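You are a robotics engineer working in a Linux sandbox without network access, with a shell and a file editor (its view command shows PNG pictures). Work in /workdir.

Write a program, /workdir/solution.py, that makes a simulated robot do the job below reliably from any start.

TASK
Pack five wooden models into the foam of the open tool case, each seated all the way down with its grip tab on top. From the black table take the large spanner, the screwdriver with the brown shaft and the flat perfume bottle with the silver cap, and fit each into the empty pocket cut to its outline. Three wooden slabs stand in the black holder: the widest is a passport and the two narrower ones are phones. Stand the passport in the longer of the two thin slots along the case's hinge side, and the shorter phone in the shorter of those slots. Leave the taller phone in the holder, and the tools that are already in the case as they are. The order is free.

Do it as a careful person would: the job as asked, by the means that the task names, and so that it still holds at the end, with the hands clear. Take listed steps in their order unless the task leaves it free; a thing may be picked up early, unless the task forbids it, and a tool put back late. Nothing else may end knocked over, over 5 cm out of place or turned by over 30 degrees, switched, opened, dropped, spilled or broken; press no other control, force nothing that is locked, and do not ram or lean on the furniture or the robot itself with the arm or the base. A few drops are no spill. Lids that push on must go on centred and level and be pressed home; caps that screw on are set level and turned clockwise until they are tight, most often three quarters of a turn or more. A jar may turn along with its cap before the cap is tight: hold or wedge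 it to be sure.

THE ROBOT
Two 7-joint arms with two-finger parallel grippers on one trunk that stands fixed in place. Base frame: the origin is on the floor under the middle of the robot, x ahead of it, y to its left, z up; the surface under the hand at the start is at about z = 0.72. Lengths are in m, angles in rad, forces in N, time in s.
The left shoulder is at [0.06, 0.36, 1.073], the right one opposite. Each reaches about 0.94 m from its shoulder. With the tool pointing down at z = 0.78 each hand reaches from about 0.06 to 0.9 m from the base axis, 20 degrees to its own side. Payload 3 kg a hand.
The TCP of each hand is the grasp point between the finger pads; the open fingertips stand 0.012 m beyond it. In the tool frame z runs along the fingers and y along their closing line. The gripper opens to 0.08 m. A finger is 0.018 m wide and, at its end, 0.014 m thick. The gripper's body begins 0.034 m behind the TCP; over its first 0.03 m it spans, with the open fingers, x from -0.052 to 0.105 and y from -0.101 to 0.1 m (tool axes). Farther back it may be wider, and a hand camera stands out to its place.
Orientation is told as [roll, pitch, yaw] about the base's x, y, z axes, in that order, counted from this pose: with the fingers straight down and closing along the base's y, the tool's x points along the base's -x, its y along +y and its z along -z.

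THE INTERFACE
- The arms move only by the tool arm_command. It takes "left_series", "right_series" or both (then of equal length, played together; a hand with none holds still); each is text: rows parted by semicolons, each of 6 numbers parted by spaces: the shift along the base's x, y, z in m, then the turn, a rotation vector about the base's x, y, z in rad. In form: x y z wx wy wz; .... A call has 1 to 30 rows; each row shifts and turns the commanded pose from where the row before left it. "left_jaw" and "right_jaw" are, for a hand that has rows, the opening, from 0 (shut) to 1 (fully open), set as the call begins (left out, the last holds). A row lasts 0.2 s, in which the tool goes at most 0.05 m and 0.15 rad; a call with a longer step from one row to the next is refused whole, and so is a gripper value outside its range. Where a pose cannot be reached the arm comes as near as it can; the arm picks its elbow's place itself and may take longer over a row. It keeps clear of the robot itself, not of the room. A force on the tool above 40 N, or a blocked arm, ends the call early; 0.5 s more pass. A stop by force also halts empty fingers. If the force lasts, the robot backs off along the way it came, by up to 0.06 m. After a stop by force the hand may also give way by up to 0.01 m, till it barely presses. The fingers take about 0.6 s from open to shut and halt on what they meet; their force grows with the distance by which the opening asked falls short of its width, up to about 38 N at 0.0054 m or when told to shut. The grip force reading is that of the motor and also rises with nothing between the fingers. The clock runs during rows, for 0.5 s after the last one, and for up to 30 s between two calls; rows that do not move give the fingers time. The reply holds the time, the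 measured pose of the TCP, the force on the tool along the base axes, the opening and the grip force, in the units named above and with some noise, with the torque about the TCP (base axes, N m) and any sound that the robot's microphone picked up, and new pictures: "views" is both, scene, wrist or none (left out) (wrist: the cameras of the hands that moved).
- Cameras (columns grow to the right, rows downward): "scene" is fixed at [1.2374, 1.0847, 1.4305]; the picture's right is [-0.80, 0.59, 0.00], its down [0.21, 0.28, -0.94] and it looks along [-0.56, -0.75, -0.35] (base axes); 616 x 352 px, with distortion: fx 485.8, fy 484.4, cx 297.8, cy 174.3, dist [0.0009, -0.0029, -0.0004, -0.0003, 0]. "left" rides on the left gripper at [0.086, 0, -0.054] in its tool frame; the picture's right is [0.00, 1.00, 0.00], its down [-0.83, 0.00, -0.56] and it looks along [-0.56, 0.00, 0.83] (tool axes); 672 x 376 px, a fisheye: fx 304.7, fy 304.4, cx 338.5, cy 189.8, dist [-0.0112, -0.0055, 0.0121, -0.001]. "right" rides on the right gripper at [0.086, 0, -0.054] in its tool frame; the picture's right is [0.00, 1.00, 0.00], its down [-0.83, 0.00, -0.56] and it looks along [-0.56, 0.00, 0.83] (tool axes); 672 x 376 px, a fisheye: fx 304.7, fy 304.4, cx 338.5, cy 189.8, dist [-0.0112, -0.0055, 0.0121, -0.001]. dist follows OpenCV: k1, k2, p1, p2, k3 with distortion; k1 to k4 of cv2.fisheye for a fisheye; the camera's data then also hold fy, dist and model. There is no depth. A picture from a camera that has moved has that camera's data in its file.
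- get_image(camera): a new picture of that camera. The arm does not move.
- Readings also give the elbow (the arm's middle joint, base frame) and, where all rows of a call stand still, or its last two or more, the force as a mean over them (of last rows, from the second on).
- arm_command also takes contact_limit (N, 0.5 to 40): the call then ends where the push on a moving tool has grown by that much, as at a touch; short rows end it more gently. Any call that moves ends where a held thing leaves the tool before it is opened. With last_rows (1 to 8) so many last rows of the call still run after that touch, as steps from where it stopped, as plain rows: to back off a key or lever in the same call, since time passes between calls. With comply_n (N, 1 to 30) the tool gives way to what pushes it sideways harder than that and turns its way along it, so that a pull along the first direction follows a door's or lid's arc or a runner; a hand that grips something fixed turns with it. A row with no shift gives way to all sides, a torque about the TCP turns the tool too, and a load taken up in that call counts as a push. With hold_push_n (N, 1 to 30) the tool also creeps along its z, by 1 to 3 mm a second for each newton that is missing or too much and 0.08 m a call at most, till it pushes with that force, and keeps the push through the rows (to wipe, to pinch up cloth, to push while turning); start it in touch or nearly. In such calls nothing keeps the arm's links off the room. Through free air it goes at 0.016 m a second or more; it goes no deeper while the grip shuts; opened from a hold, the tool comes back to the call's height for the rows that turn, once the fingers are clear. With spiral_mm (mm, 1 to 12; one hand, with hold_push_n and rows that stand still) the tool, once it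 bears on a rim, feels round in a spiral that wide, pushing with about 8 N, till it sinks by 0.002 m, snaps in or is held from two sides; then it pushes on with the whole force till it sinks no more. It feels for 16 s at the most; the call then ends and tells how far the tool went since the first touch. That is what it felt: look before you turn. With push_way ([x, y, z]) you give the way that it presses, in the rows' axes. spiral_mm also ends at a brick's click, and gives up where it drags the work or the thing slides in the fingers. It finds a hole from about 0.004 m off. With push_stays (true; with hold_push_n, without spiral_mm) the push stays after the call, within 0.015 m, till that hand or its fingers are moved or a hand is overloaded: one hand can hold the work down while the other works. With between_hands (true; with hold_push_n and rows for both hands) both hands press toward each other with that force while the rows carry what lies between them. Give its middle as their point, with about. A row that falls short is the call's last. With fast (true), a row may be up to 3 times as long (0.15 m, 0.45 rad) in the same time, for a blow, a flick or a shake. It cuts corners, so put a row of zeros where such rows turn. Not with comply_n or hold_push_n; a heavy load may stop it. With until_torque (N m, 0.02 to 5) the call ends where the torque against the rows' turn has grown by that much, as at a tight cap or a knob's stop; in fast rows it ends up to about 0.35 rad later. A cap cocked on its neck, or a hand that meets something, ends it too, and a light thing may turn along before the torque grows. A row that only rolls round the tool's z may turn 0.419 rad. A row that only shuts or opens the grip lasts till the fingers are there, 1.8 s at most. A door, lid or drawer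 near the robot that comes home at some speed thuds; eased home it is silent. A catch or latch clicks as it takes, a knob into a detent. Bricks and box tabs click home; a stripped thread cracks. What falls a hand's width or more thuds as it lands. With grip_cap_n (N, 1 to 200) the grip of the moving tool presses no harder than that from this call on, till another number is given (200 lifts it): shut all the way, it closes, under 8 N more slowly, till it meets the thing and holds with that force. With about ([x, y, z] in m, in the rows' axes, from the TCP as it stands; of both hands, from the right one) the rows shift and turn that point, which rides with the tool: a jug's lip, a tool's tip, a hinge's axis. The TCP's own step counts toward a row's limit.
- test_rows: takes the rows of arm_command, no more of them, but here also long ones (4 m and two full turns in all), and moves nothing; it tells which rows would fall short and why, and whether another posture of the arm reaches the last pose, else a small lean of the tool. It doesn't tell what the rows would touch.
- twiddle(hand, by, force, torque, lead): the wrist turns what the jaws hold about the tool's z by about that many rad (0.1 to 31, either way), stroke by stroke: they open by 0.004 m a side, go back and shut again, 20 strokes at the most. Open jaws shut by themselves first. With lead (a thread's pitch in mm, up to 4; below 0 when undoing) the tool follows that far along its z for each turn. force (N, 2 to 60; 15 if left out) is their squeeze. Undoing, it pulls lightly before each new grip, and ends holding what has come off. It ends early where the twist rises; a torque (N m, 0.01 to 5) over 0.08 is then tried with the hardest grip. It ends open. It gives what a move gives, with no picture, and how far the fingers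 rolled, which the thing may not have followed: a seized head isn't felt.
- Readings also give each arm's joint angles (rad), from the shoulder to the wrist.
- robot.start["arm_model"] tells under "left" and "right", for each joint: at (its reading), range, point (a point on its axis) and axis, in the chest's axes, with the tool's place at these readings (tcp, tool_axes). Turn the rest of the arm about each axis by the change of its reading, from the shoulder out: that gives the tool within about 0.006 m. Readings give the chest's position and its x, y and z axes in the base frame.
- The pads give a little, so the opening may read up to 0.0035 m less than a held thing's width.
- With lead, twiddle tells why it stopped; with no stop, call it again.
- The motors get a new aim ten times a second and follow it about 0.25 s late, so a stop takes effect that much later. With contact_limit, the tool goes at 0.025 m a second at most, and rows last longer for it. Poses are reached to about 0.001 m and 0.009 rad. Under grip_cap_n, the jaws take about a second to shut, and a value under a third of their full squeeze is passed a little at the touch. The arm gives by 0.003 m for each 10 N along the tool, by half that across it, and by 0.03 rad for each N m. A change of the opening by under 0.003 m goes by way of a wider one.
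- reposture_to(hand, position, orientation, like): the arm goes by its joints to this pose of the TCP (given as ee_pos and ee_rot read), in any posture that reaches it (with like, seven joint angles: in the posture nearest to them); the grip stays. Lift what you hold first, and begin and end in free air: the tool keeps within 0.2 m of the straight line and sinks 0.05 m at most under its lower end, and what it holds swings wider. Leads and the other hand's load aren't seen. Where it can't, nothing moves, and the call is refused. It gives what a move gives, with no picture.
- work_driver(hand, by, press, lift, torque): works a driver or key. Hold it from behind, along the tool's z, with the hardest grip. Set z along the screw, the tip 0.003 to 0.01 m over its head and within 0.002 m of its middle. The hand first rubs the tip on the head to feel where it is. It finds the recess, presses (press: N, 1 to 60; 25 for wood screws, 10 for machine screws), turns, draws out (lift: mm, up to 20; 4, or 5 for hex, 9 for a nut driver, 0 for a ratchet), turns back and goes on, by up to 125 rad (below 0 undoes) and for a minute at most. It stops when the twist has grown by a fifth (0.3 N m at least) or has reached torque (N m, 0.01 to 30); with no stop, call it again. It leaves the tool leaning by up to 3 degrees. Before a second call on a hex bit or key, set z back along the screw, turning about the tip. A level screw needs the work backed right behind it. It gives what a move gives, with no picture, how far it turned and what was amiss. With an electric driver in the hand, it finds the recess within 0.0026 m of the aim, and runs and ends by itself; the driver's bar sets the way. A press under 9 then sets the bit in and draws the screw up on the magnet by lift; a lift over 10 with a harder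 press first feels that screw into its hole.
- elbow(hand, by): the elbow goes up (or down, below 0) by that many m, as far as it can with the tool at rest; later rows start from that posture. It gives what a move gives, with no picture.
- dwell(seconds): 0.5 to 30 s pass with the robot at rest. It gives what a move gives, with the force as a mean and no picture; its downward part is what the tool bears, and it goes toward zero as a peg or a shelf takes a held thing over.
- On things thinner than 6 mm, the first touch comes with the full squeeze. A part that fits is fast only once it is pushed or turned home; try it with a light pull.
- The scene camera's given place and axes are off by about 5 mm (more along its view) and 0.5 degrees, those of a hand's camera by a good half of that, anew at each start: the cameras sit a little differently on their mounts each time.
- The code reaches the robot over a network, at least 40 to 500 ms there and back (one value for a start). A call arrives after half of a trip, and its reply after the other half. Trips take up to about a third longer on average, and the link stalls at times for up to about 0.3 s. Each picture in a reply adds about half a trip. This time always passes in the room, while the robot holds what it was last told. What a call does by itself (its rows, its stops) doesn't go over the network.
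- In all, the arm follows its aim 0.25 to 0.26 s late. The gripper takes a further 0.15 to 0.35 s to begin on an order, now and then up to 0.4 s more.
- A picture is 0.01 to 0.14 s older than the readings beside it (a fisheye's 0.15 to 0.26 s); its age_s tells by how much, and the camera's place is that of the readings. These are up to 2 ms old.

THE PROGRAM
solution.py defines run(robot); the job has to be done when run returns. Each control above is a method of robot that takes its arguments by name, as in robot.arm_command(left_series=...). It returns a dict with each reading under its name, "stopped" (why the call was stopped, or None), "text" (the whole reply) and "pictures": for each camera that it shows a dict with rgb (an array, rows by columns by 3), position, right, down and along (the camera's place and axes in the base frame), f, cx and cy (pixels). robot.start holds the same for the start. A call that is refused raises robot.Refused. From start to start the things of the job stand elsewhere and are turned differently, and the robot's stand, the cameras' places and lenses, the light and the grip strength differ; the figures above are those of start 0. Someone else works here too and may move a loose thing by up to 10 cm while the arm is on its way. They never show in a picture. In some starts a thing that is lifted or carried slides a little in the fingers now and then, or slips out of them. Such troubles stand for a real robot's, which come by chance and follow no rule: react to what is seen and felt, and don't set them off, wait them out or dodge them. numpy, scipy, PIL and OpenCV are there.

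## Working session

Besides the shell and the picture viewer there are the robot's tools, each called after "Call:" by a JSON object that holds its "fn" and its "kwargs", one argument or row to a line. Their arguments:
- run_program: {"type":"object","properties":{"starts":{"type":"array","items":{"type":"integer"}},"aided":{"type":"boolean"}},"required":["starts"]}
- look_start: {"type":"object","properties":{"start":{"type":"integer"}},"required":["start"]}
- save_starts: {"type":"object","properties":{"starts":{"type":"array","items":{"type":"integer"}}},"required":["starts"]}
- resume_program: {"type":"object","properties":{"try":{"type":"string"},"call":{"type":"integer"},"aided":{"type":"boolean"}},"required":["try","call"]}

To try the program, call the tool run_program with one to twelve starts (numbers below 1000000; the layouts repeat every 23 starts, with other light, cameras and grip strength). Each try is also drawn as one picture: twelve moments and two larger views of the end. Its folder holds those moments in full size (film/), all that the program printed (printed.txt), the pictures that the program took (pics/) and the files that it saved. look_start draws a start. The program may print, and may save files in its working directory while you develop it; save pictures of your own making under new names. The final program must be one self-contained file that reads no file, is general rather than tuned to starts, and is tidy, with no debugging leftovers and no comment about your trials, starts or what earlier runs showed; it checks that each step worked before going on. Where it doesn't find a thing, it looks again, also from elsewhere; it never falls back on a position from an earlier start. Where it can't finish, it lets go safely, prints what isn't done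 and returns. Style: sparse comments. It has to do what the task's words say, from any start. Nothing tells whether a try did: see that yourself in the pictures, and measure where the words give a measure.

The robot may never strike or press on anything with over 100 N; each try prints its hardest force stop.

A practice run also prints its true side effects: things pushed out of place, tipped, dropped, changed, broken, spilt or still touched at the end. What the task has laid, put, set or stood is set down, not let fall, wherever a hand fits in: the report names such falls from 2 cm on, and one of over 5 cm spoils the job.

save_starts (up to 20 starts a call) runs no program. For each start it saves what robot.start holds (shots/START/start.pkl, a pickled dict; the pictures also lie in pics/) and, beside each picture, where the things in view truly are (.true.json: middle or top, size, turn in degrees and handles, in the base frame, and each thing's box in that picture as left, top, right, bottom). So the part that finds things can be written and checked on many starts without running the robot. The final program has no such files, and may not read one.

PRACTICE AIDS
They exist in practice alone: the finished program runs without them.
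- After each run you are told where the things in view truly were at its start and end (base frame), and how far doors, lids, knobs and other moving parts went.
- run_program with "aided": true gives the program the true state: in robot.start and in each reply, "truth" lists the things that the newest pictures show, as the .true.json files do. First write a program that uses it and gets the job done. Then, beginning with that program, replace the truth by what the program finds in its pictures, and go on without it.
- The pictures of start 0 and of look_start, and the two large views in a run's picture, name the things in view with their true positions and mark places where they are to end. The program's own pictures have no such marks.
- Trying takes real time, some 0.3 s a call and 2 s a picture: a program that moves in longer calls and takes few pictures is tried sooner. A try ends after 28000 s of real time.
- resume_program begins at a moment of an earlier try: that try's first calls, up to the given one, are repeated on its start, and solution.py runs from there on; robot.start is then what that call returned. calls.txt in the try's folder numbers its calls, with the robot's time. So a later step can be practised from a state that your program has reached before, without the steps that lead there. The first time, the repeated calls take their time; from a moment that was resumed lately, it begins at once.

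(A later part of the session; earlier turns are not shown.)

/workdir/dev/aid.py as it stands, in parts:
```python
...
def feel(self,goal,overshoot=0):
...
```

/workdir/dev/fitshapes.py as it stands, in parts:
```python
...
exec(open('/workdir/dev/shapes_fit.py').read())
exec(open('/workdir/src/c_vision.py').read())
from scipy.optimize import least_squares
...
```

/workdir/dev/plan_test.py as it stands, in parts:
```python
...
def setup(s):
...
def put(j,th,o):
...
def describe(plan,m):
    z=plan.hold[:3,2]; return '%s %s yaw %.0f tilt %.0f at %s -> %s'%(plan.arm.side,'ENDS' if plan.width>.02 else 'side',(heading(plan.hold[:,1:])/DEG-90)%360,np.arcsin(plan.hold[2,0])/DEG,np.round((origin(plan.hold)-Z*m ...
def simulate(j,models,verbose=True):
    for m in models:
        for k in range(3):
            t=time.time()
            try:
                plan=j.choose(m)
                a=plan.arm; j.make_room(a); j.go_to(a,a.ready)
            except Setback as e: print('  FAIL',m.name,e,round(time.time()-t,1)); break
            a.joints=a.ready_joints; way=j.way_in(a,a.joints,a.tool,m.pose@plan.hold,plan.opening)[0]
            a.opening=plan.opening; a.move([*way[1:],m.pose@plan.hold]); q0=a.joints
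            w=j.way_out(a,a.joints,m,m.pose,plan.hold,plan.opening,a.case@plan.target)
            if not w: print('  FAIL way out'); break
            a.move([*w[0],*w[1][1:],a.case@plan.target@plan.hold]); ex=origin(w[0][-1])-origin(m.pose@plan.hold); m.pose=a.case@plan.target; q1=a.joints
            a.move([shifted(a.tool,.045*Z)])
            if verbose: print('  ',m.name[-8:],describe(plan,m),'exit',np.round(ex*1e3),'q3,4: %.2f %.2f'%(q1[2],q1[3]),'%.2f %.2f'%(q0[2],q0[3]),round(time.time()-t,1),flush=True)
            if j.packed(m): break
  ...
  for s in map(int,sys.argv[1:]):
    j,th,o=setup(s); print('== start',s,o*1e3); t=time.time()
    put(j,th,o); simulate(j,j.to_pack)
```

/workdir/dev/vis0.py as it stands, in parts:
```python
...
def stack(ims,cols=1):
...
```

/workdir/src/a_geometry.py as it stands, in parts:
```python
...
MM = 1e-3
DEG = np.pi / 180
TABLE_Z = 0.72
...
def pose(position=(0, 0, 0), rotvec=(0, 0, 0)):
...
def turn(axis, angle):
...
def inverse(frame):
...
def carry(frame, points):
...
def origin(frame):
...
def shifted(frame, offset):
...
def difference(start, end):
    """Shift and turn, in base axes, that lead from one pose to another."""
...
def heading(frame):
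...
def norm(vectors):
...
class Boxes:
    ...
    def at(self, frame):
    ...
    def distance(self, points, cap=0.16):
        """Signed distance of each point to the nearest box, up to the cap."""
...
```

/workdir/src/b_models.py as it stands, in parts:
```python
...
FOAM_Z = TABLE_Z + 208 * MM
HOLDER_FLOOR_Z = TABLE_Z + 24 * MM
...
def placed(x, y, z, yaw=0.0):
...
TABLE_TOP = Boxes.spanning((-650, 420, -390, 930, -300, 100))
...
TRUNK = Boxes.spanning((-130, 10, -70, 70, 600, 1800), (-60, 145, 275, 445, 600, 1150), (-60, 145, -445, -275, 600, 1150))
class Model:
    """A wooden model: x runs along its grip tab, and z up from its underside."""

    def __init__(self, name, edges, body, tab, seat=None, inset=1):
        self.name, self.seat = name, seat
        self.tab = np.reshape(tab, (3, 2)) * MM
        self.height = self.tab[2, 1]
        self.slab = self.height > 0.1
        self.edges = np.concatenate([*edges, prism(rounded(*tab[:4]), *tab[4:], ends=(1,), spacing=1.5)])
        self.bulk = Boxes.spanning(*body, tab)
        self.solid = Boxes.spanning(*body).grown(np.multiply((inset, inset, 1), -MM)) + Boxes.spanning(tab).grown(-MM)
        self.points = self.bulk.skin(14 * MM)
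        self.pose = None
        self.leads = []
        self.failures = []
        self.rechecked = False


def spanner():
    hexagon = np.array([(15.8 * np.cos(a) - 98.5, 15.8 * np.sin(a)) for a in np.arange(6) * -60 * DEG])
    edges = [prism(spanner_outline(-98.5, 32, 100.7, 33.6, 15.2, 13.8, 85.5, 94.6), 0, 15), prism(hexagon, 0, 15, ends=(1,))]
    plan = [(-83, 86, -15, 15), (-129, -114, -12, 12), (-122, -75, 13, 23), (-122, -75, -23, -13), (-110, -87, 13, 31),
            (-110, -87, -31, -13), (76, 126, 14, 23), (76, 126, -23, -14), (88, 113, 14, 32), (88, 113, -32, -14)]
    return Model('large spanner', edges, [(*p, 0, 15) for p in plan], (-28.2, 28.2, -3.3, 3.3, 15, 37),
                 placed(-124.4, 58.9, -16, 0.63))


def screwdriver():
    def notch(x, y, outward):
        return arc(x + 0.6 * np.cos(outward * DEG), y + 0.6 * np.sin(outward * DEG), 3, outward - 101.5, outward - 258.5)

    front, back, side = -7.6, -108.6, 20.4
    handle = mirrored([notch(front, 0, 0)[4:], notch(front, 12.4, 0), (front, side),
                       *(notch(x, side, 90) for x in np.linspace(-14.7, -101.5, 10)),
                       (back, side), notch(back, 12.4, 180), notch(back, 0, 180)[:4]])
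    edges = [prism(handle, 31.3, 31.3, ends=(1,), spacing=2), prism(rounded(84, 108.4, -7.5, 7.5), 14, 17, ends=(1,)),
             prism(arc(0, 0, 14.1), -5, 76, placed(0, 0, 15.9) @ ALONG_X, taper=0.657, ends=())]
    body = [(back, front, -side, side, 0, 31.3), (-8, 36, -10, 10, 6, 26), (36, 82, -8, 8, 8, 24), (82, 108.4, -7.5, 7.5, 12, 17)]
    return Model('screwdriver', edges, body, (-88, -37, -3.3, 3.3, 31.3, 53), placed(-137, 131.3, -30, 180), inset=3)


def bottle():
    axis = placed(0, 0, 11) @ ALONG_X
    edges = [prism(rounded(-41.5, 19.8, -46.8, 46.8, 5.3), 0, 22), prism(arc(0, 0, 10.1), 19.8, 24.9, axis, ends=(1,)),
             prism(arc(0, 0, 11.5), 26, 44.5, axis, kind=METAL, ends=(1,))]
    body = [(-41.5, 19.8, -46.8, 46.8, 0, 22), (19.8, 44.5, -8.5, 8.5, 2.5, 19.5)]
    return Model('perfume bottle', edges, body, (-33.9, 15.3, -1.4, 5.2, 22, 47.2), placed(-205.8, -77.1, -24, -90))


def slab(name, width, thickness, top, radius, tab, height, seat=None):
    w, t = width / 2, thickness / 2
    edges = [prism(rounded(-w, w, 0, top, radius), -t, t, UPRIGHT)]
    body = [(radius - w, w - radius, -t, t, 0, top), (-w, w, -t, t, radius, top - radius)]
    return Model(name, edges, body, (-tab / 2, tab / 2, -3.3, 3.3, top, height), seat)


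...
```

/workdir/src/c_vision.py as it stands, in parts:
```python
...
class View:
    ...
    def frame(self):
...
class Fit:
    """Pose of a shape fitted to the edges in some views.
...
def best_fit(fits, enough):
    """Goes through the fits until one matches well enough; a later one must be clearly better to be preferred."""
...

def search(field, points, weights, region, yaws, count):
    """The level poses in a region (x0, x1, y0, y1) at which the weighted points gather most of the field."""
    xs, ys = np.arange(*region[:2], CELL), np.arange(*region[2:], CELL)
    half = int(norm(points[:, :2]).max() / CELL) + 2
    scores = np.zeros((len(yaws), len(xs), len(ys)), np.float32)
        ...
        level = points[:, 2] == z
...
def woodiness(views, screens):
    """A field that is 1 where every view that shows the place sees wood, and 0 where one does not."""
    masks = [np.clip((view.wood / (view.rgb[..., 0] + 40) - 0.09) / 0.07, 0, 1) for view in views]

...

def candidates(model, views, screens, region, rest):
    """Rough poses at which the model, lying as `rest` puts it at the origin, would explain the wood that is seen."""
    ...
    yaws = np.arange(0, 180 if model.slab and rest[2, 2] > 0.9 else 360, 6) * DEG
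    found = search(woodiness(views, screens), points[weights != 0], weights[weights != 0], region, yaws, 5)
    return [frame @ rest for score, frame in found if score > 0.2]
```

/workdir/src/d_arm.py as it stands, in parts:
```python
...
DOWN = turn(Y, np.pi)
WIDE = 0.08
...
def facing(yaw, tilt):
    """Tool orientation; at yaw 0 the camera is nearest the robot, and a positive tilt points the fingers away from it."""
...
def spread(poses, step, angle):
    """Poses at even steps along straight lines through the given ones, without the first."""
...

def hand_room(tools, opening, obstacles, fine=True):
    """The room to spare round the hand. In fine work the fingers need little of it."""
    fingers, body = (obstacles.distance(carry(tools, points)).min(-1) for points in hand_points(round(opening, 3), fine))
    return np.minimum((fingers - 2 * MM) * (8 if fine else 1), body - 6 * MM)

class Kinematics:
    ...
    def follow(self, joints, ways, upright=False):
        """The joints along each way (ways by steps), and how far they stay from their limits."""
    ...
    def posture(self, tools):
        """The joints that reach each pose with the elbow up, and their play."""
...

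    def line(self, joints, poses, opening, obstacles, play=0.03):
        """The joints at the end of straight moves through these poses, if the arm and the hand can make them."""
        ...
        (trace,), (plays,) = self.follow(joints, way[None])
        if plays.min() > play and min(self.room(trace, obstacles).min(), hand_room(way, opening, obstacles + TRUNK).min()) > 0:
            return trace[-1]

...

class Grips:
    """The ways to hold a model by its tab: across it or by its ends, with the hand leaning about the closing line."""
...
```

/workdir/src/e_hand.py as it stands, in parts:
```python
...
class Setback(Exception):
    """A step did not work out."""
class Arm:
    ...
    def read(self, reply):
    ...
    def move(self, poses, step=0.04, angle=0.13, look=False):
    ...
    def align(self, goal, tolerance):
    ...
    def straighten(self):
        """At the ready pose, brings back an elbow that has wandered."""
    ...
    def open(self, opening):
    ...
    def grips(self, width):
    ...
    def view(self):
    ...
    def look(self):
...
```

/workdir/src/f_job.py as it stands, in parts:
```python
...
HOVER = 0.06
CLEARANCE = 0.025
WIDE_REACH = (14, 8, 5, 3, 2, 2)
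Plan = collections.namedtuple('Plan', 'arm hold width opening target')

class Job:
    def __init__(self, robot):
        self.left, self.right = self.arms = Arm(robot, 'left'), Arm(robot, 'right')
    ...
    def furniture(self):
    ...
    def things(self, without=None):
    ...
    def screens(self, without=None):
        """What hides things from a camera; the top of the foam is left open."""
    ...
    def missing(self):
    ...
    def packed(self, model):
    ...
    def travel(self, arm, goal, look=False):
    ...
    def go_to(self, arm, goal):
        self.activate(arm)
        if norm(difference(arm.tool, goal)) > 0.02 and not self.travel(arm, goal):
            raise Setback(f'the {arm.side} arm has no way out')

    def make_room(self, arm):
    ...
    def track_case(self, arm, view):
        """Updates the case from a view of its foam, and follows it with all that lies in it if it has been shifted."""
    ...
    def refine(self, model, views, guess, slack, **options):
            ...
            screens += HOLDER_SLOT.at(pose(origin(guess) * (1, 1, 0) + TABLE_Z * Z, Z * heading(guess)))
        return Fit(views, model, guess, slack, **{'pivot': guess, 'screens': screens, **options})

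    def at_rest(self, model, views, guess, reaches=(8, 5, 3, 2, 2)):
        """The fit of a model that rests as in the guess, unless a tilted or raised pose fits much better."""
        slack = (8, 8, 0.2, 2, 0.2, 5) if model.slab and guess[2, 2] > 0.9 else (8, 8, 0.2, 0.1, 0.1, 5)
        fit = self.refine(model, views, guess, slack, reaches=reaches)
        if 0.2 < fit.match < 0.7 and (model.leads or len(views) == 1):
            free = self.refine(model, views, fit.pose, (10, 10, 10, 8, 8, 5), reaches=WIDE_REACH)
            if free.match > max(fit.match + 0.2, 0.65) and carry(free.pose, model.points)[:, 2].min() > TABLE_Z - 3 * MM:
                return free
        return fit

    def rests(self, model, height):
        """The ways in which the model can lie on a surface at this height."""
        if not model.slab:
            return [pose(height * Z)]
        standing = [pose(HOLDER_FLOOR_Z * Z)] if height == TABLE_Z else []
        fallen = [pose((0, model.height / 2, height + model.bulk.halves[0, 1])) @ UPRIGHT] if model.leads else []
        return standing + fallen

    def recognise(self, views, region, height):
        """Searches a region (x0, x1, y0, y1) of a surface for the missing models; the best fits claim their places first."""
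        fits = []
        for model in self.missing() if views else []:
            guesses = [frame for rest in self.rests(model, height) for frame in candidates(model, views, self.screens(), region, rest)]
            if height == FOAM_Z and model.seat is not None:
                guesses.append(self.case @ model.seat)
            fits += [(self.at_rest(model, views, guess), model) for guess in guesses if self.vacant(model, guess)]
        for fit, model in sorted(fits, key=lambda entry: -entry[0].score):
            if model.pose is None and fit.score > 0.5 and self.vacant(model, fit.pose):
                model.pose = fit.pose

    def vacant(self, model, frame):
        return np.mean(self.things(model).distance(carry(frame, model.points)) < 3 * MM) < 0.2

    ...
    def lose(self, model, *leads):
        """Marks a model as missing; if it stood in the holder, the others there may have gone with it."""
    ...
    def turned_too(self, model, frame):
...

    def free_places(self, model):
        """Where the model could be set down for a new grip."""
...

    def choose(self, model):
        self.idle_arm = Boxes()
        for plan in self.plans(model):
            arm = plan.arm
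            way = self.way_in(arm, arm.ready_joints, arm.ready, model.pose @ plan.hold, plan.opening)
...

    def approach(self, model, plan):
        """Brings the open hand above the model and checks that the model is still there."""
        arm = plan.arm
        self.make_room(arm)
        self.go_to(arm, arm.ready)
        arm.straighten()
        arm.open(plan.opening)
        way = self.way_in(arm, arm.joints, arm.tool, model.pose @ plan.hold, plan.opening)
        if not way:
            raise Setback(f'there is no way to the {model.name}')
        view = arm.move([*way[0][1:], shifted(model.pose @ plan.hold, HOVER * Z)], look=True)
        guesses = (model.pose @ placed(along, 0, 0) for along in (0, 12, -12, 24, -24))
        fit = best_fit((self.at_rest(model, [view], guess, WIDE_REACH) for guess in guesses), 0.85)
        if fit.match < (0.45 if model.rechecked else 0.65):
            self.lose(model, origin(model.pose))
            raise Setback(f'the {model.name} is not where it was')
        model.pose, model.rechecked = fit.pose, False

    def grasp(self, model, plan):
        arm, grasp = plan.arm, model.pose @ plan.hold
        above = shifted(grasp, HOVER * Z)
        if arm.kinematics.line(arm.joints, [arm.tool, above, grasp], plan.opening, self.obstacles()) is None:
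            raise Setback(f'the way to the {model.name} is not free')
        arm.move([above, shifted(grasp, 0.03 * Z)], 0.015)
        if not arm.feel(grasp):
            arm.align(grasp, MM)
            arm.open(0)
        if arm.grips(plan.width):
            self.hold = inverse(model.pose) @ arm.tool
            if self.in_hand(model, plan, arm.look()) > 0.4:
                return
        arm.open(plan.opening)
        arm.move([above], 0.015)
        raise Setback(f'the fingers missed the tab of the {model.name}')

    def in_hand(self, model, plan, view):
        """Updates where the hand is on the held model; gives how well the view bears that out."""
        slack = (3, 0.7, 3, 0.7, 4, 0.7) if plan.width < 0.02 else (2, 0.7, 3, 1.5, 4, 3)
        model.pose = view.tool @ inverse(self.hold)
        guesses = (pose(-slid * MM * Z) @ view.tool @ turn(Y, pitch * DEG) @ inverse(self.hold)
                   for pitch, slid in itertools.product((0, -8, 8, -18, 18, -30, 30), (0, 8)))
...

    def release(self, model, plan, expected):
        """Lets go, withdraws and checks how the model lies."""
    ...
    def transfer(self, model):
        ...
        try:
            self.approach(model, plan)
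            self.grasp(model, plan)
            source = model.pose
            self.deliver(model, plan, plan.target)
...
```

View /workdir/pics/m.png

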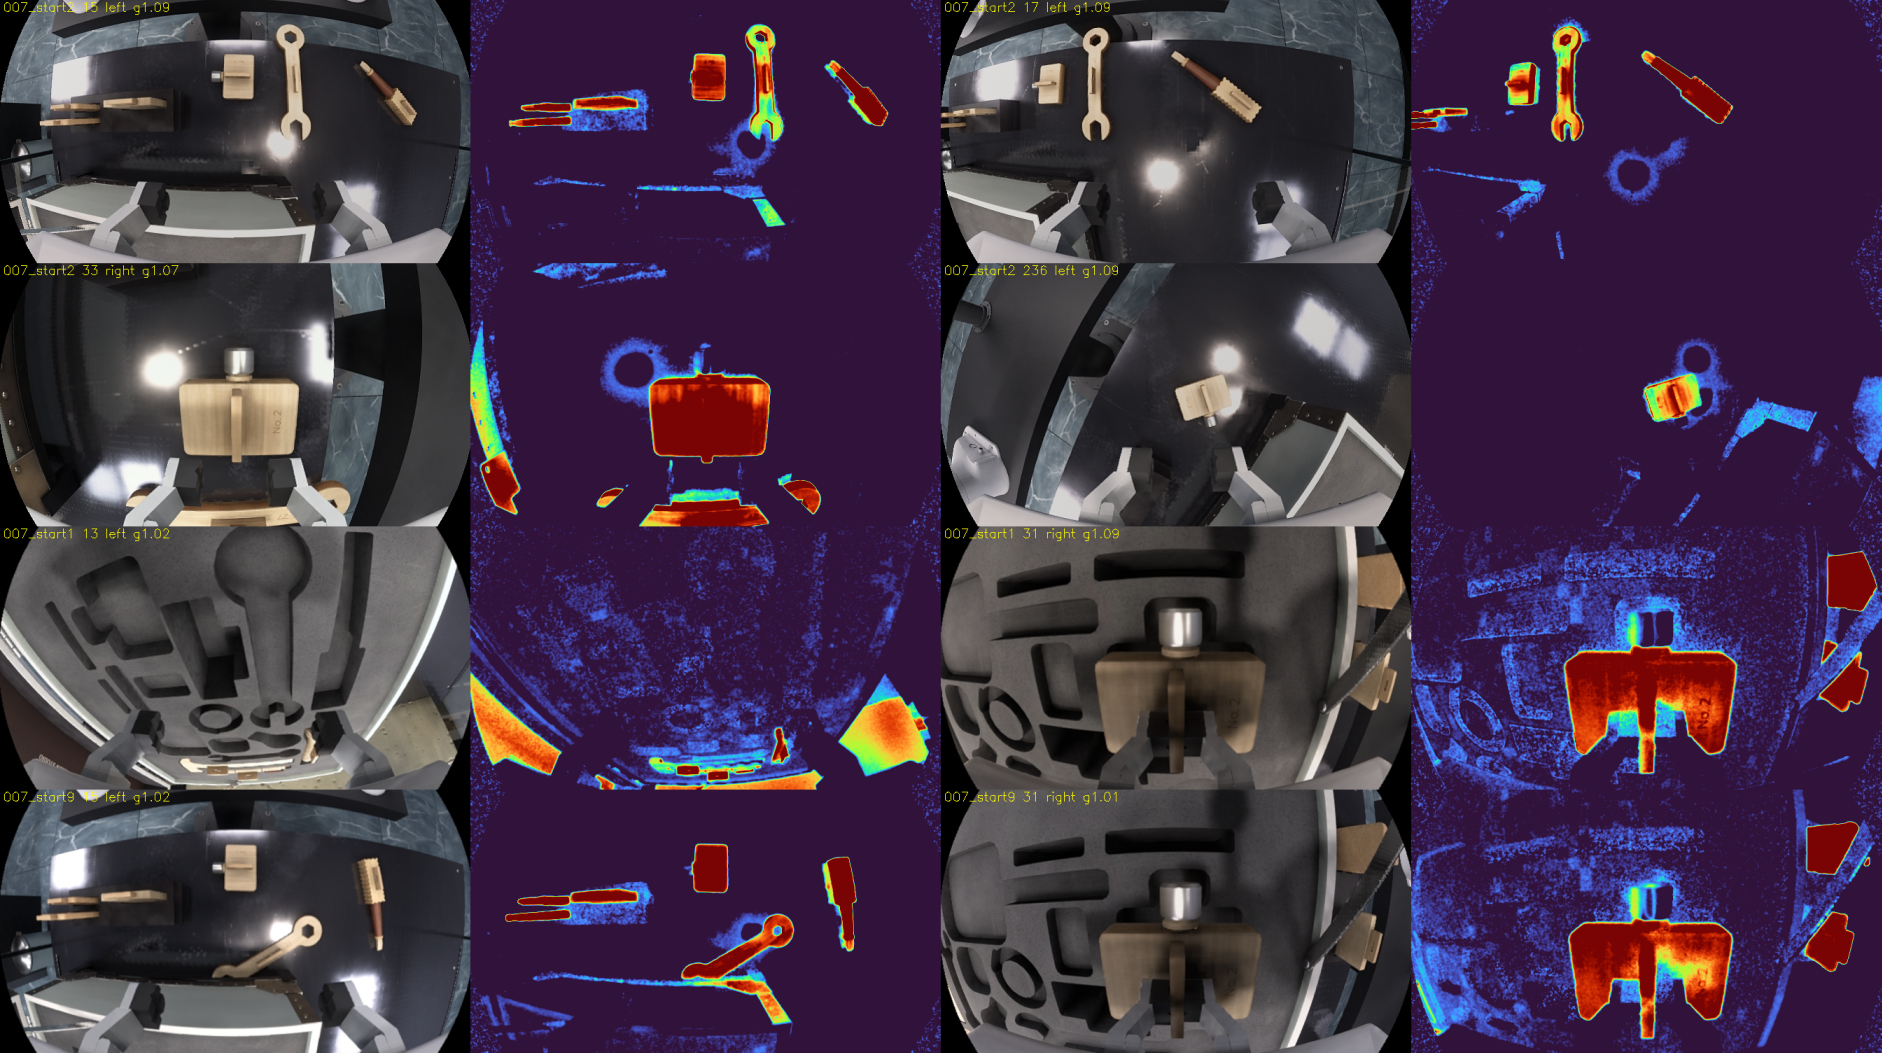

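```bash
cd /workdir && cp -r src src_v7 && python - <<'E'
import re
def sub(f,a,b,n=1):
    s=open(f).read(); assert s.count(a)>=1,(f,a); open(f,'w').write(s.replace(a,b) if n==0 else s.replace(a,b,n))
f='src/b_models.py'
sub(f,'''    """A wooden model: x runs along its grip tab, and z up from its underside."""

    def __init__(self, name, edges, body, tab, seat=None, inset=1):
''','''    """A wooden model: x runs along its grip tab, and z up from its underside.

    `rolls` are the angles about x at which it can lie. Each of the `pinches` is a closing line, the width along it,
    and the places where the fingers can close.
    """

    def __init__(self, name, edges, body, tab, rolls, pinches, seat=None, inset=1):
''')
sub(f,'''        self.pose = None
''','''        self.middle = (self.points.min(0) + self.points.max(0)) / 2
        self.rests = turn(X, np.multiply(rolls, DEG)) @ pose(-self.middle)
        self.rests[:, 2, 3] -= carry(self.rests, self.points)[..., 2].min(1)
        knob = [(np.mean(tab[:2]), np.mean(tab[2:4]), tab[5] - 6)]
        self.pinches = [*pinches, (X, tab[1] - tab[0], knob), (Y, tab[3] - tab[2], knob)]
        self.pose = None
''')
sub(f,'''    return Model('large spanner', edges, [(*p, 0, 15) for p in plan], (-28.2, 28.2, -3.3, 3.3, 15, 37),
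                 placed(-124.4, 58.9, -16, 0.63))''','''    pinches = [(Y, 30.4, [(x, 0, 7.5) for x in (-55, -25, 25, 55)]), (Y, 64, [(-98.5, 0, 7.5)]), (Y, 67, [(100.7, 0, 7.5)]),
               (Z, 15, [(-50, 0, 7.5), (50, 0, 7.5), *itertools.product((-98.5, 100), (-23, 23), [7.5])])]
    return Model('large spanner', edges, [(*p, 0, 15) for p in plan], (-28.2, 28.2, -3.3, 3.3, 15, 37),
                 (0, 90, -90, 143, -143), pinches, placed(-124.4, 58.9, -16, 0.63))''')
sub(f,'''    return Model('screwdriver', edges, body, (-88, -37, -3.3, 3.3, 31.3, 53), placed(-137, 131.3, -30, 180), inset=3)''',
'''    pinches = [(Y, 2 * side, [(x, 0, 18) for x in (-95, -58, -22)]), (Z, 31.3, [(-101, 0, 15.6), (-20, 0, 15.6)])]
    return Model('screwdriver', edges, body, (-88, -37, -3.3, 3.3, 31.3, 53), (0, 90, -90), pinches,
                 placed(-137, 131.3, -30, 180), inset=3)''')
sub(f,'''    return Model('perfume bottle', edges, body, (-33.9, 15.3, -1.4, 5.2, 22, 47.2), placed(-205.8, -77.1, -24, -90))''',
'''    shoulders = [(-10.85, -32, 11), (-10.85, 32, 11)]
    return Model('perfume bottle', edges, body, (-33.9, 15.3, -1.4, 5.2, 22, 47.2), (0, 90, -90, 149, -151),
                 [(X, 61.3, shoulders), (Z, 22, shoulders)], placed(-205.8, -77.1, -24, -90))''')
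sub(f,'''    return Model(name, edges, body, (-tab / 2, tab / 2, -3.3, 3.3, top, height), seat)''',
'''    levels = (16, top / 2, top - 16)
    pinches = [(Y, thickness, list(itertools.product((12 - w, 0, w - 12), [0], levels)))]
    pinches += [(X, width, [(0, 0, z) for z in levels])] if width < 75 else []
    return Model(name, edges, body, (-tab / 2, tab / 2, -3.3, 3.3, top, height), (90, -90), pinches, seat)''')

f='src/c_vision.py'
sub(f,'''    masks = [np.clip((view.wood / (view.rgb[..., 0] + 40) - 0.09) / 0.07, 0, 1) for view in views]''',
'''    masks = [np.clip((view.wood - 6) / 8, 0, 1) for view in views]''')

f='src/d_arm.py'
s=open(f).read(); s=s[:s.index('class Grips:')]+'''def tab_grips(model):
    """Grips from above on the tab: across it or by its ends, with the hand leaning about the closing line."""
    length, thickness, height = np.ptp(model.tab, axis=1)
    for quarter, tilt, slide, shallow in itertools.product(range(4), np.arange(-45, 46, 5) * DEG, (0, -1, 1), (0, 1)):
        by_ends, depth = quarter % 2, height - (4 + 4 * shallow) * MM
        if not (by_ends and slide):
            hold = facing(quarter * np.pi / 2, tilt)
            middle = np.r_[model.tab[:2].mean(1) + (slide * (length / 2 - 12 * MM), 0), model.height - depth / 2]
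            rise = 12 * MM * np.cos(tilt) + 9 * MM * abs(np.sin(tilt)) - depth / 2
            hold[:3, 3] = middle + hold[:3, 2] * rise / hold[2, 2]
            yield hold, length if by_ends else thickness, 1.5 * by_ends + 0.5 * abs(slide) + 0.6 * shallow


def other_grips(model):
    """Grips from all sides, for a model that lies awkwardly; the fingers reach as deep as a surface under it allows."""
    for line, width, places in model.pinches:
        for place, sign, angle in itertools.product(np.multiply(places, MM), (1, -1), np.arange(0, 360, 10) * DEG):
            hold = pose(place)
            ahead = turn(line, angle)[:3, :3] @ np.roll(line, 1)
            hold[:3, :3] = np.transpose([np.cross(sign * line, ahead), sign * line, ahead])
            tools = model.rests @ hold
            tools = tools[tools[:, 2, 2] < -0.3]
            short = (2.5 * MM + 9 * MM * abs(tools[:, 2, 0]) - origin(tools)[:, 2]) / -tools[:, 2, 2] + 12 * MM
            for back in np.unique(np.ceil(np.r_[0, short[short < 18 * MM].clip(0)] / MM)):
                yield hold @ placed(0, 0, -back), width * MM, 2.5 + back / 8 + norm(np.cross(place - model.middle, line)) / 0.05


class Grips:
    """Ways to hold a model, as poses of the tool in its frame."""

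    def __init__(self, rows):
        self.holds, self.widths, self.costs = (np.array(column) for column in zip(*rows))
        self.openings = np.minimum(self.widths + np.where(self.widths > 0.02, 16, 24) * MM, WIDE).round(3)

    def strain(self, arms, frame, rise, obstacles, among=True):
        """By arm and grip, how awkward it is to hold the model at this pose and to lift it; infinite if impossible."""
        tools = frame @ self.holds
        among = np.broadcast_to(among, (len(arms), len(tools))) & (tools[:, 2, 2] < 0.05)
        spare, cost = np.zeros(len(tools)), np.full(among.shape, np.inf)
        for opening in np.unique(self.openings[among.any(0)]):
            chosen = among.any(0) & (self.openings == opening)
            spare[chosen] = hand_room(tools[chosen], opening, obstacles + TRUNK)
        for arm, row, chosen in zip(arms, cost, among & (spare > 0)):
            if chosen.any():
                joints, play = arm.kinematics.posture(tools[chosen])
                lifted, lifted_play = arm.kinematics.follow(joints, shifted(tools[chosen], rise * Z)[:, None].repeat(2, 1))
                play = np.minimum(play, lifted_play[:, -1])
                room = np.minimum(arm.kinematics.room(np.stack([joints, lifted[:, -1]]), obstacles).min(0), spare[chosen])
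                tight = 2 * (1 - room / 0.016).clip(0) ** 2 + 2 * (1 - play / 0.45).clip(0) + 3 * (1 + tools[chosen, 2, 2])
                row[chosen] = np.where((room > 0) & (play > 0.12), tight, np.inf)
        return cost
'''
open(f,'w').write(s)

f='src/f_job.py'
s=open(f).read()
a=s.index('    def free_places(self'); b=s.index('    def choose(self')
s=s[:a]+'''    def free_places(self, model, rest):
        """Poses on the table at which the model, lying in this way, has room round it."""
        frames = np.array([placed(x, y, (TABLE_Z - FOAM_Z) / MM, yaw) @ rest for x, y, yaw in
                           itertools.product((-470, -530), range(80, 480, 60), range(0, 360, 30))])
        points = carry(frames, model.points)
        free = (self.furniture() + self.things(model)).distance(carry(self.case, points)).min(1) > 0.03
        free &= TABLE_TOP.distance(points).max(1) < -0.015
        return list(self.case @ np.random.default_rng(0).permutation(frames[free])[:36])

    def stages(self, model):
        """Groups of places where the model can be set down for a new grip, each a step farther from being packed."""
        if model.slab and self.spare_slot is not None and self.vacant(model, self.spare_slot):
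            yield self.turned_too(model, pose(origin(self.spare_slot), Z * heading(self.spare_slot)))
        for rest in model.rests[:3]:
            yield self.free_places(model, rest)

    def plans(self, model, grips, stages=()):
        """Plans to bring the model to its seat, best first; then plans to bring it to each group of stages."""
        others = self.obstacles(without=model)

        def strain(frame, among=True):
            return grips.strain(self.arms, frame, self.sunk(model, frame) + CLEARANCE, others + model.bulk.at(frame), among)

        stretch = [[norm(origin(model.pose) - arm.kinematics.points[0])] for arm in self.arms]
        pick = strain(model.pose) + grips.costs + 2 * np.array(stretch)
        for failure in model.failures:
            pick[self.arms.index(failure.arm)] += norm(difference(failure.hold, grips.holds)[:, 3:]) < 0.3
        finish = None
        for places in filter(None, itertools.chain([self.turned_too(model, self.case @ model.seat)], stages)):
            useful = len(places) < 3 or pick_of(pick, 70) | pick_of(finish, 40)
            costs = np.array([strain(place, useful) for place in places])
            if finish is not None:
                costs += (costs + finish).min((1, 2), keepdims=True) + 3
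            totals = pick + costs
            for _ in range(10):
                place, arm, grip = np.unravel_index(totals.argmin(), totals.shape)
                if totals[place, arm, grip] < np.inf:
                    hold = grips.holds[grip]
                    yield Plan(self.arms[arm], hold, grips.widths[grip], grips.openings[grip], inverse(self.case) @ places[place])
                    totals[:, arm] += norm(difference(hold, grips.holds)[:, 3:]) < 0.2
                    totals[place] += 0.5
                    totals[place, arm, grip] = np.inf
            finish = np.minimum(np.inf if finish is None else finish, costs.min(0) + grips.costs)

    def way_in(self, arm, joints, start, grasp, opening):
        """A route through the air to near a grasp, from where the hand goes straight down or along its fingers."""
        obstacles = self.obstacles()
        for height, back in itertools.product((HOVER, 0.13, 0.2), (Z, -grasp[:3, 2])):
            above = shifted(grasp, height * back)
            if hand_room(spread([grasp, above], 0.01, 1), opening, obstacles).min() > 0:
                route = arm.kinematics.route(joints, start, above, opening, obstacles, tries=2)
                there = arm.kinematics.line(route[1], [above, grasp], opening, obstacles) if route else None
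                if there is not None:
                    return [*route[0][1:], shifted(grasp, HOVER * back)], there, back

    def way_out(self, arm, joints, model, frame, hold, opening, target):
        """The straight moves that free a held model, and the route from there to above its target."""
        grasp, goal = frame @ hold, target @ hold
        above = shifted(goal, (self.sunk(model, target) + CLEARANCE) * Z)
        load, obstacles = carry(inverse(hold), model.points), self.obstacles(model)
        beside = self.furniture() + self.things(model)
        sunk = self.sunk(model, frame)
        slides = [np.zeros(3)] + [length * turn(Z, k * np.pi / 4)[:3, 0] for length in (0.02, 0.05, 0.09, 0.14) for k in range(8)]
        least = sunk + CLEARANCE
        heights = [h for h in (FOAM_Z + 0.045 - carry(frame, model.points)[:, 2].min(), 0.13, 0.07) if h > least] + [least]
        tries = 0
        for slide, height in itertools.product(slides, heights):
            clear = (sunk + (0.012 if sunk else 0.005)) * Z
            moves = [shifted(grasp, offset) for offset in (0 * Z, clear, clear + slide, height * Z + slide)]
            gaps = beside.distance(carry(spread(moves[1:], 0.01, 1), load)).min(1)
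            if gaps.min() < min(8 * MM, gaps[0] - MM) or gaps[-1] < 6 * MM:
                continue
            free = arm.kinematics.line(joints, moves, opening, obstacles)
            if free is None:
                continue
            route = arm.kinematics.route(free, moves[-1], above, opening, obstacles, load, tries=2)
            if route and arm.kinematics.line(route[1], [above, goal], opening, obstacles) is not None:
                return moves[1:], route[0]
            tries += 1
            if tries > 3:
                return None

'''+s[b:]
s=s.replace('''        for plan in self.plans(model):
''','''        usual, every = Grips(tab_grips(model)), Grips([*tab_grips(model), *other_grips(model)])
        for plan in itertools.chain(self.plans(model, usual), self.plans(model, every, self.stages(model))):
''')
s=s.replace('''class Job:
''','''def pick_of(costs, count):
    """Marks some of the possible choices: the cheapest, and as many again from among the rest."""
    order = np.argsort(costs, axis=None)[:np.isfinite(costs).sum()]
    chosen = np.zeros(costs.shape, bool)
    chosen.flat[np.r_[order[:count // 2], np.random.default_rng(0).permutation(order[count // 2:])[:count // 2]]] = True
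    return chosen


class Job:
''')
open(f,'w').write(s)
f='dev/plan_test.py'
sub(f,"a.move([*way[1:],m.pose@plan.hold])","a.move([*way,m.pose@plan.hold])")
sub(f,"'ENDS' if plan.width>.02 else 'side'","'w%.0f'%(plan.width*1e3)")
sub(f,"    put(j,th,o); simulate(j,j.to_pack)","    put(j,th,o); simulate(j,j.to_pack)")
E
cd dev && cat > t21.py <<'E'
from plan_test import *
for s in map(int,sys.argv[1:]):
    j,th,o=setup(s); print('== start',s); put(j,th,o)
    for m in j.to_pack[:3]: m.pose=j.case@m.seat
    simulate(j,j.to_pack[3:])
E
export OMP_NUM_THREADS=1; (timeout 500 python t21.py 9 12 18 > /tmp/a.txt 2>&1 &  timeout 500 python t21.py 13 2 11 14 > /tmp/b.txt 2>&1; wait); cat /tmp/a.txt /tmp/b.txt
```

```text
== start 9
   ewdriver left w7 yaw 0 tilt 30 at [-59.   0.  -3.] -> seat exit [  0.   0. 253.] q3,4: 0.24 1.09 -0.16 2.63 3.4
    spanner left w64 yaw 0 tilt -0 at [-98.   0. -22.] -> STAGE (-471.3 379.2 -208.0 | 0.00 0.00 -150.00) exit [-90.   0. 253.] q3,4: -0.08 2.42 -0.01 2.44 11.8
    spanner right w7 yaw 180 tilt 5 at [-0.  0. -5.] -> seat exit [  0.   0. 253.] q3,4: 0.54 1.08 0.26 1.29 2.8
== start 12
   ewdriver right w7 yaw 0 tilt 10 at [-62.   0.  -4.] -> seat exit [  0.   0. 253.] q3,4: 0.52 1.15 0.37 1.65 3.2
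    spanner left w67 yaw 0 tilt 10 at [102.   0. -21.] -> STAGE (-529.2 381.3 -208.0 | 0.00 0.00 60.00) exit [  0.   0. 253.] q3,4: -0.03 2.70 -0.13 2.29 11.4
    spanner right w7 yaw 0 tilt -0 at [-0.  0. -6.] -> seat exit [  0.   0. 253.] q3,4: 0.03 1.44 0.26 1.86 3.6
== start 18
   ewdriver right w7 yaw 0 tilt 30 at [-59.   0.  -3.] -> seat exit [  0.   0. 253.] q3,4: 0.23 1.06 0.16 1.35 3.3
    spanner left w56 yaw 90 tilt 45 at [0. 8. 1.] -> seat exit [-14.  14. 253.] q3,4: -0.20 0.96 0.03 2.20 4.6
== start 13
   ewdriver left w7 yaw 0 tilt 25 at [-60.   0.  -3.] -> seat exit [  0.   0. 253.] q3,4: -0.06 1.17 -0.53 2.67 3.6
    spanner right w67 yaw 0 tilt -0 at [101.   0. -22.] -> STAGE (-471.3 379.2 -208.0 | 0.00 0.00 -150.00) exit [-64.  64. 253.] q3,4: 0.13 2.09 0.03 2.17 10.6
    spanner right w7 yaw 0 tilt -0 at [-0.  0. -6.] -> seat exit [  0.   0. 253.] q3,4: -0.41 1.43 0.14 1.75 2.8
== start 2
   ewdriver left w51 yaw 270 tilt 45 at [-62.  -8.   1.] -> seat exit [  0.   0. 253.] q3,4: -0.01 0.81 -0.52 2.69 2.5
    spanner right w7 yaw 0 tilt -15 at [-1.  0. -4.] -> seat exit [  0.   0. 253.] q3,4: 0.29 1.19 0.27 1.92 2.6
== start 11
   ewdriver left w7 yaw 0 tilt 45 at [-43.   0.  -3.] -> seat exit [  0.   0. 253.] q3,4: 0.35 0.75 -0.02 2.01 2.8
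    spanner right w7 yaw 180 tilt 15 at [-1.  0. -4.] -> seat exit [  0.   0. 253.] q3,4: 0.37 1.12 0.24 1.32 2.8
== start 14
   ewdriver left w7 yaw 0 tilt 45 at [-41.   0.   1.] -> seat exit [  0.   0. 253.] q3,4: 0.26 0.79 -0.17 2.33 2.4
    spanner left w7 yaw 0 tilt 20 at [ 2.  0. -4.] -> STAGE (-471.3 379.2 -208.0 | 0.00 0.00 -150.00) exit [  0.   0. 253.] q3,4: -0.61 2.47 -0.39 2.32 26.8
    spanner right w7 yaw 0 tilt -15 at [-1.  0. -4.] -> seat exit [  0.   0. 253.] q3,4: -0.52 1.13 0.14 1.12 3.2
```

```bash
cd /workdir && python - <<'E'
f='src/f_job.py'
s=open(f).read()
def sub(a,b):
    global s
    assert s.count(a)==1,a
    s=s.replace(a,b)
def block(start,end,new):
    global s
    a=s.index(start); b=s.index(end,a); s=s[:a]+new+s[b:]
block('    def at_rest(','    def vacant(','''    def at_rest(self, model, views, guess, reaches=(8, 5, 3, 2, 2)):
        """The fit of a model that rests as in the guess, unless a tilted or raised pose fits much better."""
        slack = (8, 8, 0.2, 2, 0.2, 5) if model.slab and guess[2, 2] > 0.9 else (8, 8, 0.2, 0.1, 0.1, 5)
        fit = self.refine(model, views, guess, slack, reaches=reaches)
        if 0.2 < fit.match < 0.7 and (model.leads or len(views) == 1):
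            free = self.refine(model, views, fit.pose, (10, 10, 10, 8, 8, 5), reaches=WIDE_REACH)
            if free.match > max(fit.match + 0.2, 0.65) and carry(free.pose, model.points)[:, 2].min() > TABLE_Z - 3 * MM:
                return free
        return fit

    def rests(self, model, height):
        """The ways in which the model may be lying on a surface at this height."""
        if model.slab:
            return [pose(HOLDER_FLOOR_Z * Z)] * (height == TABLE_Z) + [shifted(model.rests[0], height * Z)] * bool(model.leads)
        return shifted(model.rests[:None if model.leads else 1], height * Z)

    def recognise(self, views, region, height):
        """Searches a region (x0, x1, y0, y1) of a surface for the missing models; the best fits claim their places first."""
        fits, field = [], woodiness(views, self.screens())
        for model in self.missing() if views else []:
            guesses = [frame for rest in self.rests(model, height) for frame in candidates(model, field, region, rest)]
            if height == FOAM_Z and model.seat is not None:
                guesses.append(self.case @ model.seat)
            found = [self.at_rest(model, views, guess) for guess in guesses if self.vacant(model, guess)]
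            if found and not model.slab:
                found.append(self.at_rest(model, views, model.reversed(max(found, key=lambda fit: fit.score).pose)))
            fits += [(fit, model) for fit in found]
        for fit, model in sorted(fits, key=lambda entry: -entry[0].score):
            if model.pose is None and fit.score > 0.5 and self.vacant(model, fit.pose):
                model.pose = fit.pose

''')
sub("""        return Fit(views, model, guess, slack, **{'pivot': guess, 'screens': screens, **options})""",
"""        return Fit(views, model, guess, slack, **{'pivot': pose(origin(guess), Z * heading(guess)), 'screens': screens, **options})""")
block('    def approach(','    def release(','''    def approach(self, model, plan):
        """Brings the open hand near the model and checks that it is still there; gives the way back from it."""
        arm = plan.arm
        self.make_room(arm)
        self.go_to(arm, arm.ready)
        arm.straighten()
        arm.open(plan.opening)
        way = self.way_in(arm, arm.joints, arm.tool, model.pose @ plan.hold, plan.opening)
        if not way:
            raise Setback(f'there is no way to the {model.name}')
        view = arm.move(way[0], look=True)
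        guesses = [model.pose @ placed(along, 0, 0) for along in (0, 12, -12, 24, -24)]
        guesses += [] if model.slab else [model.reversed(model.pose)]
        fit = best_fit((self.at_rest(model, [view], guess, WIDE_REACH) for guess in guesses), 0.85)
        if fit.match < (0.45 if model.rechecked else 0.65):
            self.lose(model, origin(model.pose))
            raise Setback(f'the {model.name} is not where it was')
        turned = norm(difference(model.pose, fit.pose)[3:])
        model.pose, model.rechecked = fit.pose, False
        if turned > 0.5:
            raise Setback(f'the {model.name} is turned otherwise')
        return way[2]

    def grasp(self, model, plan, back):
        arm, grasp = plan.arm, model.pose @ plan.hold
        above = shifted(grasp, HOVER * back)
        if arm.kinematics.line(arm.joints, [arm.tool, above, grasp], plan.opening, self.obstacles(), margin=-MM) is None:
            raise Setback(f'the way to the {model.name} is not free')
        arm.move([above, shifted(grasp, 0.03 * back)], 0.015)
        if not arm.feel(grasp):
            arm.align(grasp, MM)
            arm.open(0)
        if arm.grips(plan.width):
            self.hold = inverse(model.pose) @ arm.tool
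            if self.in_hand(model, plan, arm.look()) > 0.4:
                return
        arm.open(plan.opening)
        arm.move([above], 0.015)
        raise Setback(f'the fingers missed the {model.name}')

    def in_hand(self, model, plan, view, pitches=(0, -8, 8)):
        """Updates where the hand is on the held model; gives how well the view bears that out."""
        slack = (3, 0.7, 3, 0.7, 4, 0.7) if plan.width < 0.02 else (2, 0.7, 3, 1.5, 4, 3)
        model.pose = view.tool @ inverse(self.hold)
        guesses = (pose(-slid * MM * Z) @ view.tool @ turn(Y, pitch * DEG) @ inverse(self.hold)
                   for pitch, slid in itertools.product(pitches, (0, 8)))
        fit = best_fit((self.refine(model, [view], guess, slack, pivot=view.tool, reaches=WIDE_REACH) for guess in guesses), 0.7)
        if fit.match < 0.55 and len(pitches) == 3:
            return self.in_hand(model, plan, view, (*pitches, *np.outer(range(18, 91, 12), (-1, 1)).flat))
        if fit.match > 0.4:
            model.pose, self.hold = fit.pose, inverse(fit.pose) @ view.tool
        return fit.match

    def bring(self, model, plan, target):
        """Carries the held model to above its target and looks there; plans anew if it swings in the fingers."""
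        arm = plan.arm
        for attempt in range(3):
            hold = self.hold
            ways = self.way_out(arm, arm.joints, model, arm.tool @ inverse(hold), hold, plan.opening, arm.case @ target)
            if not ways:
                raise Setback(f'the {model.name} cannot be carried in this grip')
            view = arm.move(ways[0], 0.015, look=plan.width > 0.009)
            if view:
                self.in_hand(model, plan, view)
            if norm(difference(hold, self.hold)[3:]) < 0.12:
                return arm.move(ways[1][1:], 0.03, 0.12, look=True)
        raise Setback(f'the {model.name} keeps swinging in the fingers')

    def deliver(self, model, plan, target):
        """Carries the held model to a pose given in the case's frame, and lowers it until it rests there."""
        arm = plan.arm
        sunk = self.sunk(model, arm.case @ target)

        def aim(view, nudge):
            for _ in range(3):
                self.in_hand(model, plan, view)
                self.track_case(arm, view)
                goal = arm.case @ target @ placed(*nudge, 0) @ self.hold
                miss = difference(arm.tool, goal)
                if norm(miss[:2]) < 0.025 and norm(miss[3:]) < 0.15:
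                    return goal, shifted(goal, (sunk + 7 * MM) * Z)
                view = self.bring(model, plan, target)
            raise Setback(f'the {model.name} cannot be lined up with its place')

        view = self.bring(model, plan, target)
        for nudge in ((0, 0), (0, 0), (2, 0), (-2, 0), (0, 2), (0, -2)):
            goal, entry = aim(view, nudge)
            level = shifted(entry, (origin(arm.tool) - origin(entry))[2].clip(0) * Z)
            goal, entry = aim(arm.move([level, entry], 0.01, 0.04, look=True), nudge)
            arm.align(entry, 0.5 * MM)
            touched = arm.feel(shifted(goal, 6 * MM * Z), overshoot=18 * MM)
            if not arm.grips(plan.width):
                raise Setback(f'the {model.name} left the fingers')
            if touched and (origin(arm.tool) - origin(goal))[2] < 9 * MM:
                return
            view = arm.move([shifted(arm.tool, ((origin(entry) - origin(arm.tool))[2] + 0.012) * Z)], 0.01, look=True)
        raise Setback(f'the {model.name} does not go down into its place')

''')
sub('''            self.approach(model, plan)
            self.grasp(model, plan)
''','''            self.grasp(model, plan, self.approach(model, plan))
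''')
sub('''        if norm(difference(arm.tool, goal)) > 0.02 and not self.travel(arm, goal):
            raise Setback(f'the {arm.side} arm has no way out')
''','''        if norm(difference(arm.tool, goal)) < 0.02 or self.travel(arm, goal):
            return
        upright = pose(origin(arm.tool), Z * (heading(arm.tool[:, 1:]) - np.pi / 2)) @ DOWN
        steps = [shifted(start, np.multiply(offset, MM)) for offset in ((0, 0, 60), (-80, 0, 60), (0, 0, 150), (-150, 0, 100))
                 for start in (arm.tool, upright)]
        for step in steps:
            joints = arm.kinematics.line(arm.joints, [arm.tool, step], arm.opening, self.obstacles(), play=-0.02, margin=-5 * MM)
            if joints is not None and arm.kinematics.route(joints, step, goal, arm.opening, self.obstacles(), tries=2):
                arm.move([step], 0.02)
                if self.travel(arm, goal):
                    return
        raise Setback(f'the {arm.side} arm has no way out')
''')
open(f,'w').write(s)

f='src/d_arm.py'; s=open(f).read()
sub("def line(self, joints, poses, opening, obstacles, play=0.03):","def line(self, joints, poses, opening, obstacles, play=0.03, margin=0.0):")
sub("""        if plays.min() > play and min(self.room(trace, obstacles).min(), hand_room(way, opening, obstacles + TRUNK).min()) > 0:
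""","""        room = np.minimum(self.room(trace, obstacles), hand_room(way, opening, obstacles + TRUNK, margin=margin))
        if plays.min() > play and room.min() > margin:
""")
sub("def hand_room(tools, opening, obstacles, fine=True):","def hand_room(tools, opening, obstacles, fine=True, margin=0.0):")
sub("(fingers - 2 * MM) * (8","(fingers - 2 * MM - margin) * (8")
open(f,'w').write(s)

f='src/c_vision.py'; s=open(f).read()
sub("def candidates(model, views, screens, region, rest):","def candidates(model, field, region, rest):")
sub("search(woodiness(views, screens), points","search(field, points")
open(f,'w').write(s)

f='src/b_models.py'; s=open(f).read()
sub('''        self.rechecked = False
''','''        self.rechecked = False

    def reversed(self, frame):
        """The pose with the two ends of the body swapped."""
        return frame @ self.bulk.frames[0] @ turn(Z, np.pi) @ inverse(self.bulk.frames[0])
''')
open(f,'w').write(s)
E
cd dev; export OMP_NUM_THREADS=1; (timeout 570 python plan_test.py 19 20 > /tmp/a.txt 2>&1 &  timeout 570 python plan_test.py 21 22 > /tmp/b.txt 2>&1; wait); cat /tmp/a.txt /tmp/b.txt
```

```text
== start 19 [-50.   0.   0.]
   e bottle left w7 yaw 0 tilt -15 at [-11.   2.  -3.] -> seat exit [  0.   0. 253.] q3,4: -0.32 1.23 -0.34 2.60 4.2
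   passport right w7 yaw 0 tilt 5 at [ 0.  0. -5.] -> seat exit [  0.   0. 229.] q3,4: -0.47 1.98 -0.02 2.73 3.9
   rt phone left w41 yaw 90 tilt 20 at [ 0.  2. -2.] -> STAGE (-505.0 -36.0 -184.0 | 0.00 0.00 90.00) exit [  0.   0. 229.] q3,4: 0.27 2.27 0.28 1.75 10.8
   rt phone right w7 yaw 0 tilt 5 at [ 0.  0. -3.] -> seat exit [  0.   0. 229.] q3,4: -0.35 1.51 -0.02 2.73 4.1
   ewdriver left w7 yaw 0 tilt 10 at [-62.   0.  -4.] -> seat exit [  0.   0. 253.] q3,4: 0.15 1.19 -0.05 2.69 8.9
    spanner left w7 yaw 0 tilt -10 at [-1.  0. -5.] -> seat exit [  0.   0. 253.] q3,4: -0.71 1.26 -0.48 2.70 4.5
== start 20 [-50.   0.   0.]
   e bottle left w7 yaw 0 tilt -20 at [-11.   2.  -3.] -> seat exit [  0.   0. 253.] q3,4: -0.43 1.29 -0.87 2.64 3.6
   passport right w7 yaw 0 tilt 5 at [ 0.  0. -5.] -> seat exit [  0.   0. 229.] q3,4: -0.47 1.98 -0.02 2.73 4.4
   rt phone left w41 yaw 90 tilt 20 at [ 0.  2. -2.] -> STAGE (-505.0 -36.0 -184.0 | 0.00 0.00 90.00) exit [  0.   0. 229.] q3,4: 0.27 2.26 0.28 1.75 11.1
   rt phone right w7 yaw 0 tilt 5 at [ 0.  0. -3.] -> seat exit [  0.   0. 229.] q3,4: -0.35 1.51 -0.02 2.73 4.4
   ewdriver left w7 yaw 0 tilt 10 at [-62.   0.  -4.] -> seat exit [  0.   0. 253.] q3,4: 0.14 1.19 -0.18 2.64 8.4
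    spanner right w56 yaw 270 tilt 40 at [-0. -5. -3.] -> seat exit [  0.   0. 253.] q3,4: -0.20 1.45 0.17 1.38 6.7
== start 21 [-50. -50.   0.]
   e bottle right w7 yaw 180 tilt 20 at [-11.   2.  -3.] -> seat exit [  0.   0. 253.] q3,4: -0.05 1.81 0.21 2.30 3.8
   passport right w7 yaw 0 tilt 10 at [ 1.  0. -4.] -> seat exit [  0.   0. 229.] q3,4: -0.26 1.76 -0.05 2.78 3.8
   rt phone left w41 yaw 90 tilt 20 at [ 0.  2. -2.] -> STAGE (-505.0 -36.0 -184.0 | 0.00 0.00 90.00) exit [  0.   0. 229.] q3,4: 0.30 2.10 0.31 1.52 10.6
   rt phone right w7 yaw 0 tilt 10 at [ 1.  0. -3.] -> seat exit [  0.   0. 229.] q3,4: -0.42 1.65 -0.05 2.78 4.5
   ewdriver left w7 yaw 0 tilt 15 at [-61.   0.  -4.] -> seat exit [  0.   0. 253.] q3,4: 0.30 1.14 -0.02 2.63 8.7
    spanner left w7 yaw 180 tilt 25 at [-20.   0.   1.] -> seat exit [  0.   0. 253.] q3,4: -0.39 1.46 -0.40 2.34 6.3
== start 22 [  0. -50.   0.]
   e bottle right w7 yaw 180 tilt 20 at [-11.   2.  -3.] -> seat exit [  0.   0. 253.] q3,4: -0.04 1.59 0.17 2.21 3.7
   passport right w7 yaw 0 tilt 5 at [ 0.  0. -5.] -> seat exit [  0.   0. 229.] q3,4: -0.44 1.81 -0.14 2.70 3.8
   rt phone left w41 yaw 90 tilt 20 at [ 0.  2. -2.] -> STAGE (-505.0 -36.0 -184.0 | 0.00 0.00 90.00) exit [  0.   0. 229.] q3,4: 0.28 2.02 0.30 1.43 11.0
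   rt phone right w7 yaw 0 tilt 10 at [ 1.  0. -3.] -> seat exit [  0.   0. 229.] q3,4: -0.28 1.37 -0.08 2.66 4.1
   ewdriver left w7 yaw 0 tilt 30 at [-59.   0.  -3.] -> seat exit [  0.   0. 253.] q3,4: 0.29 1.09 -0.14 2.69 4.0
    spanner right w56 yaw 270 tilt -0 at [ 0.  0. -6.] -> seat exit [  0.   0. 253.] q3,4: -0.04 0.92 0.17 1.91 3.3
```

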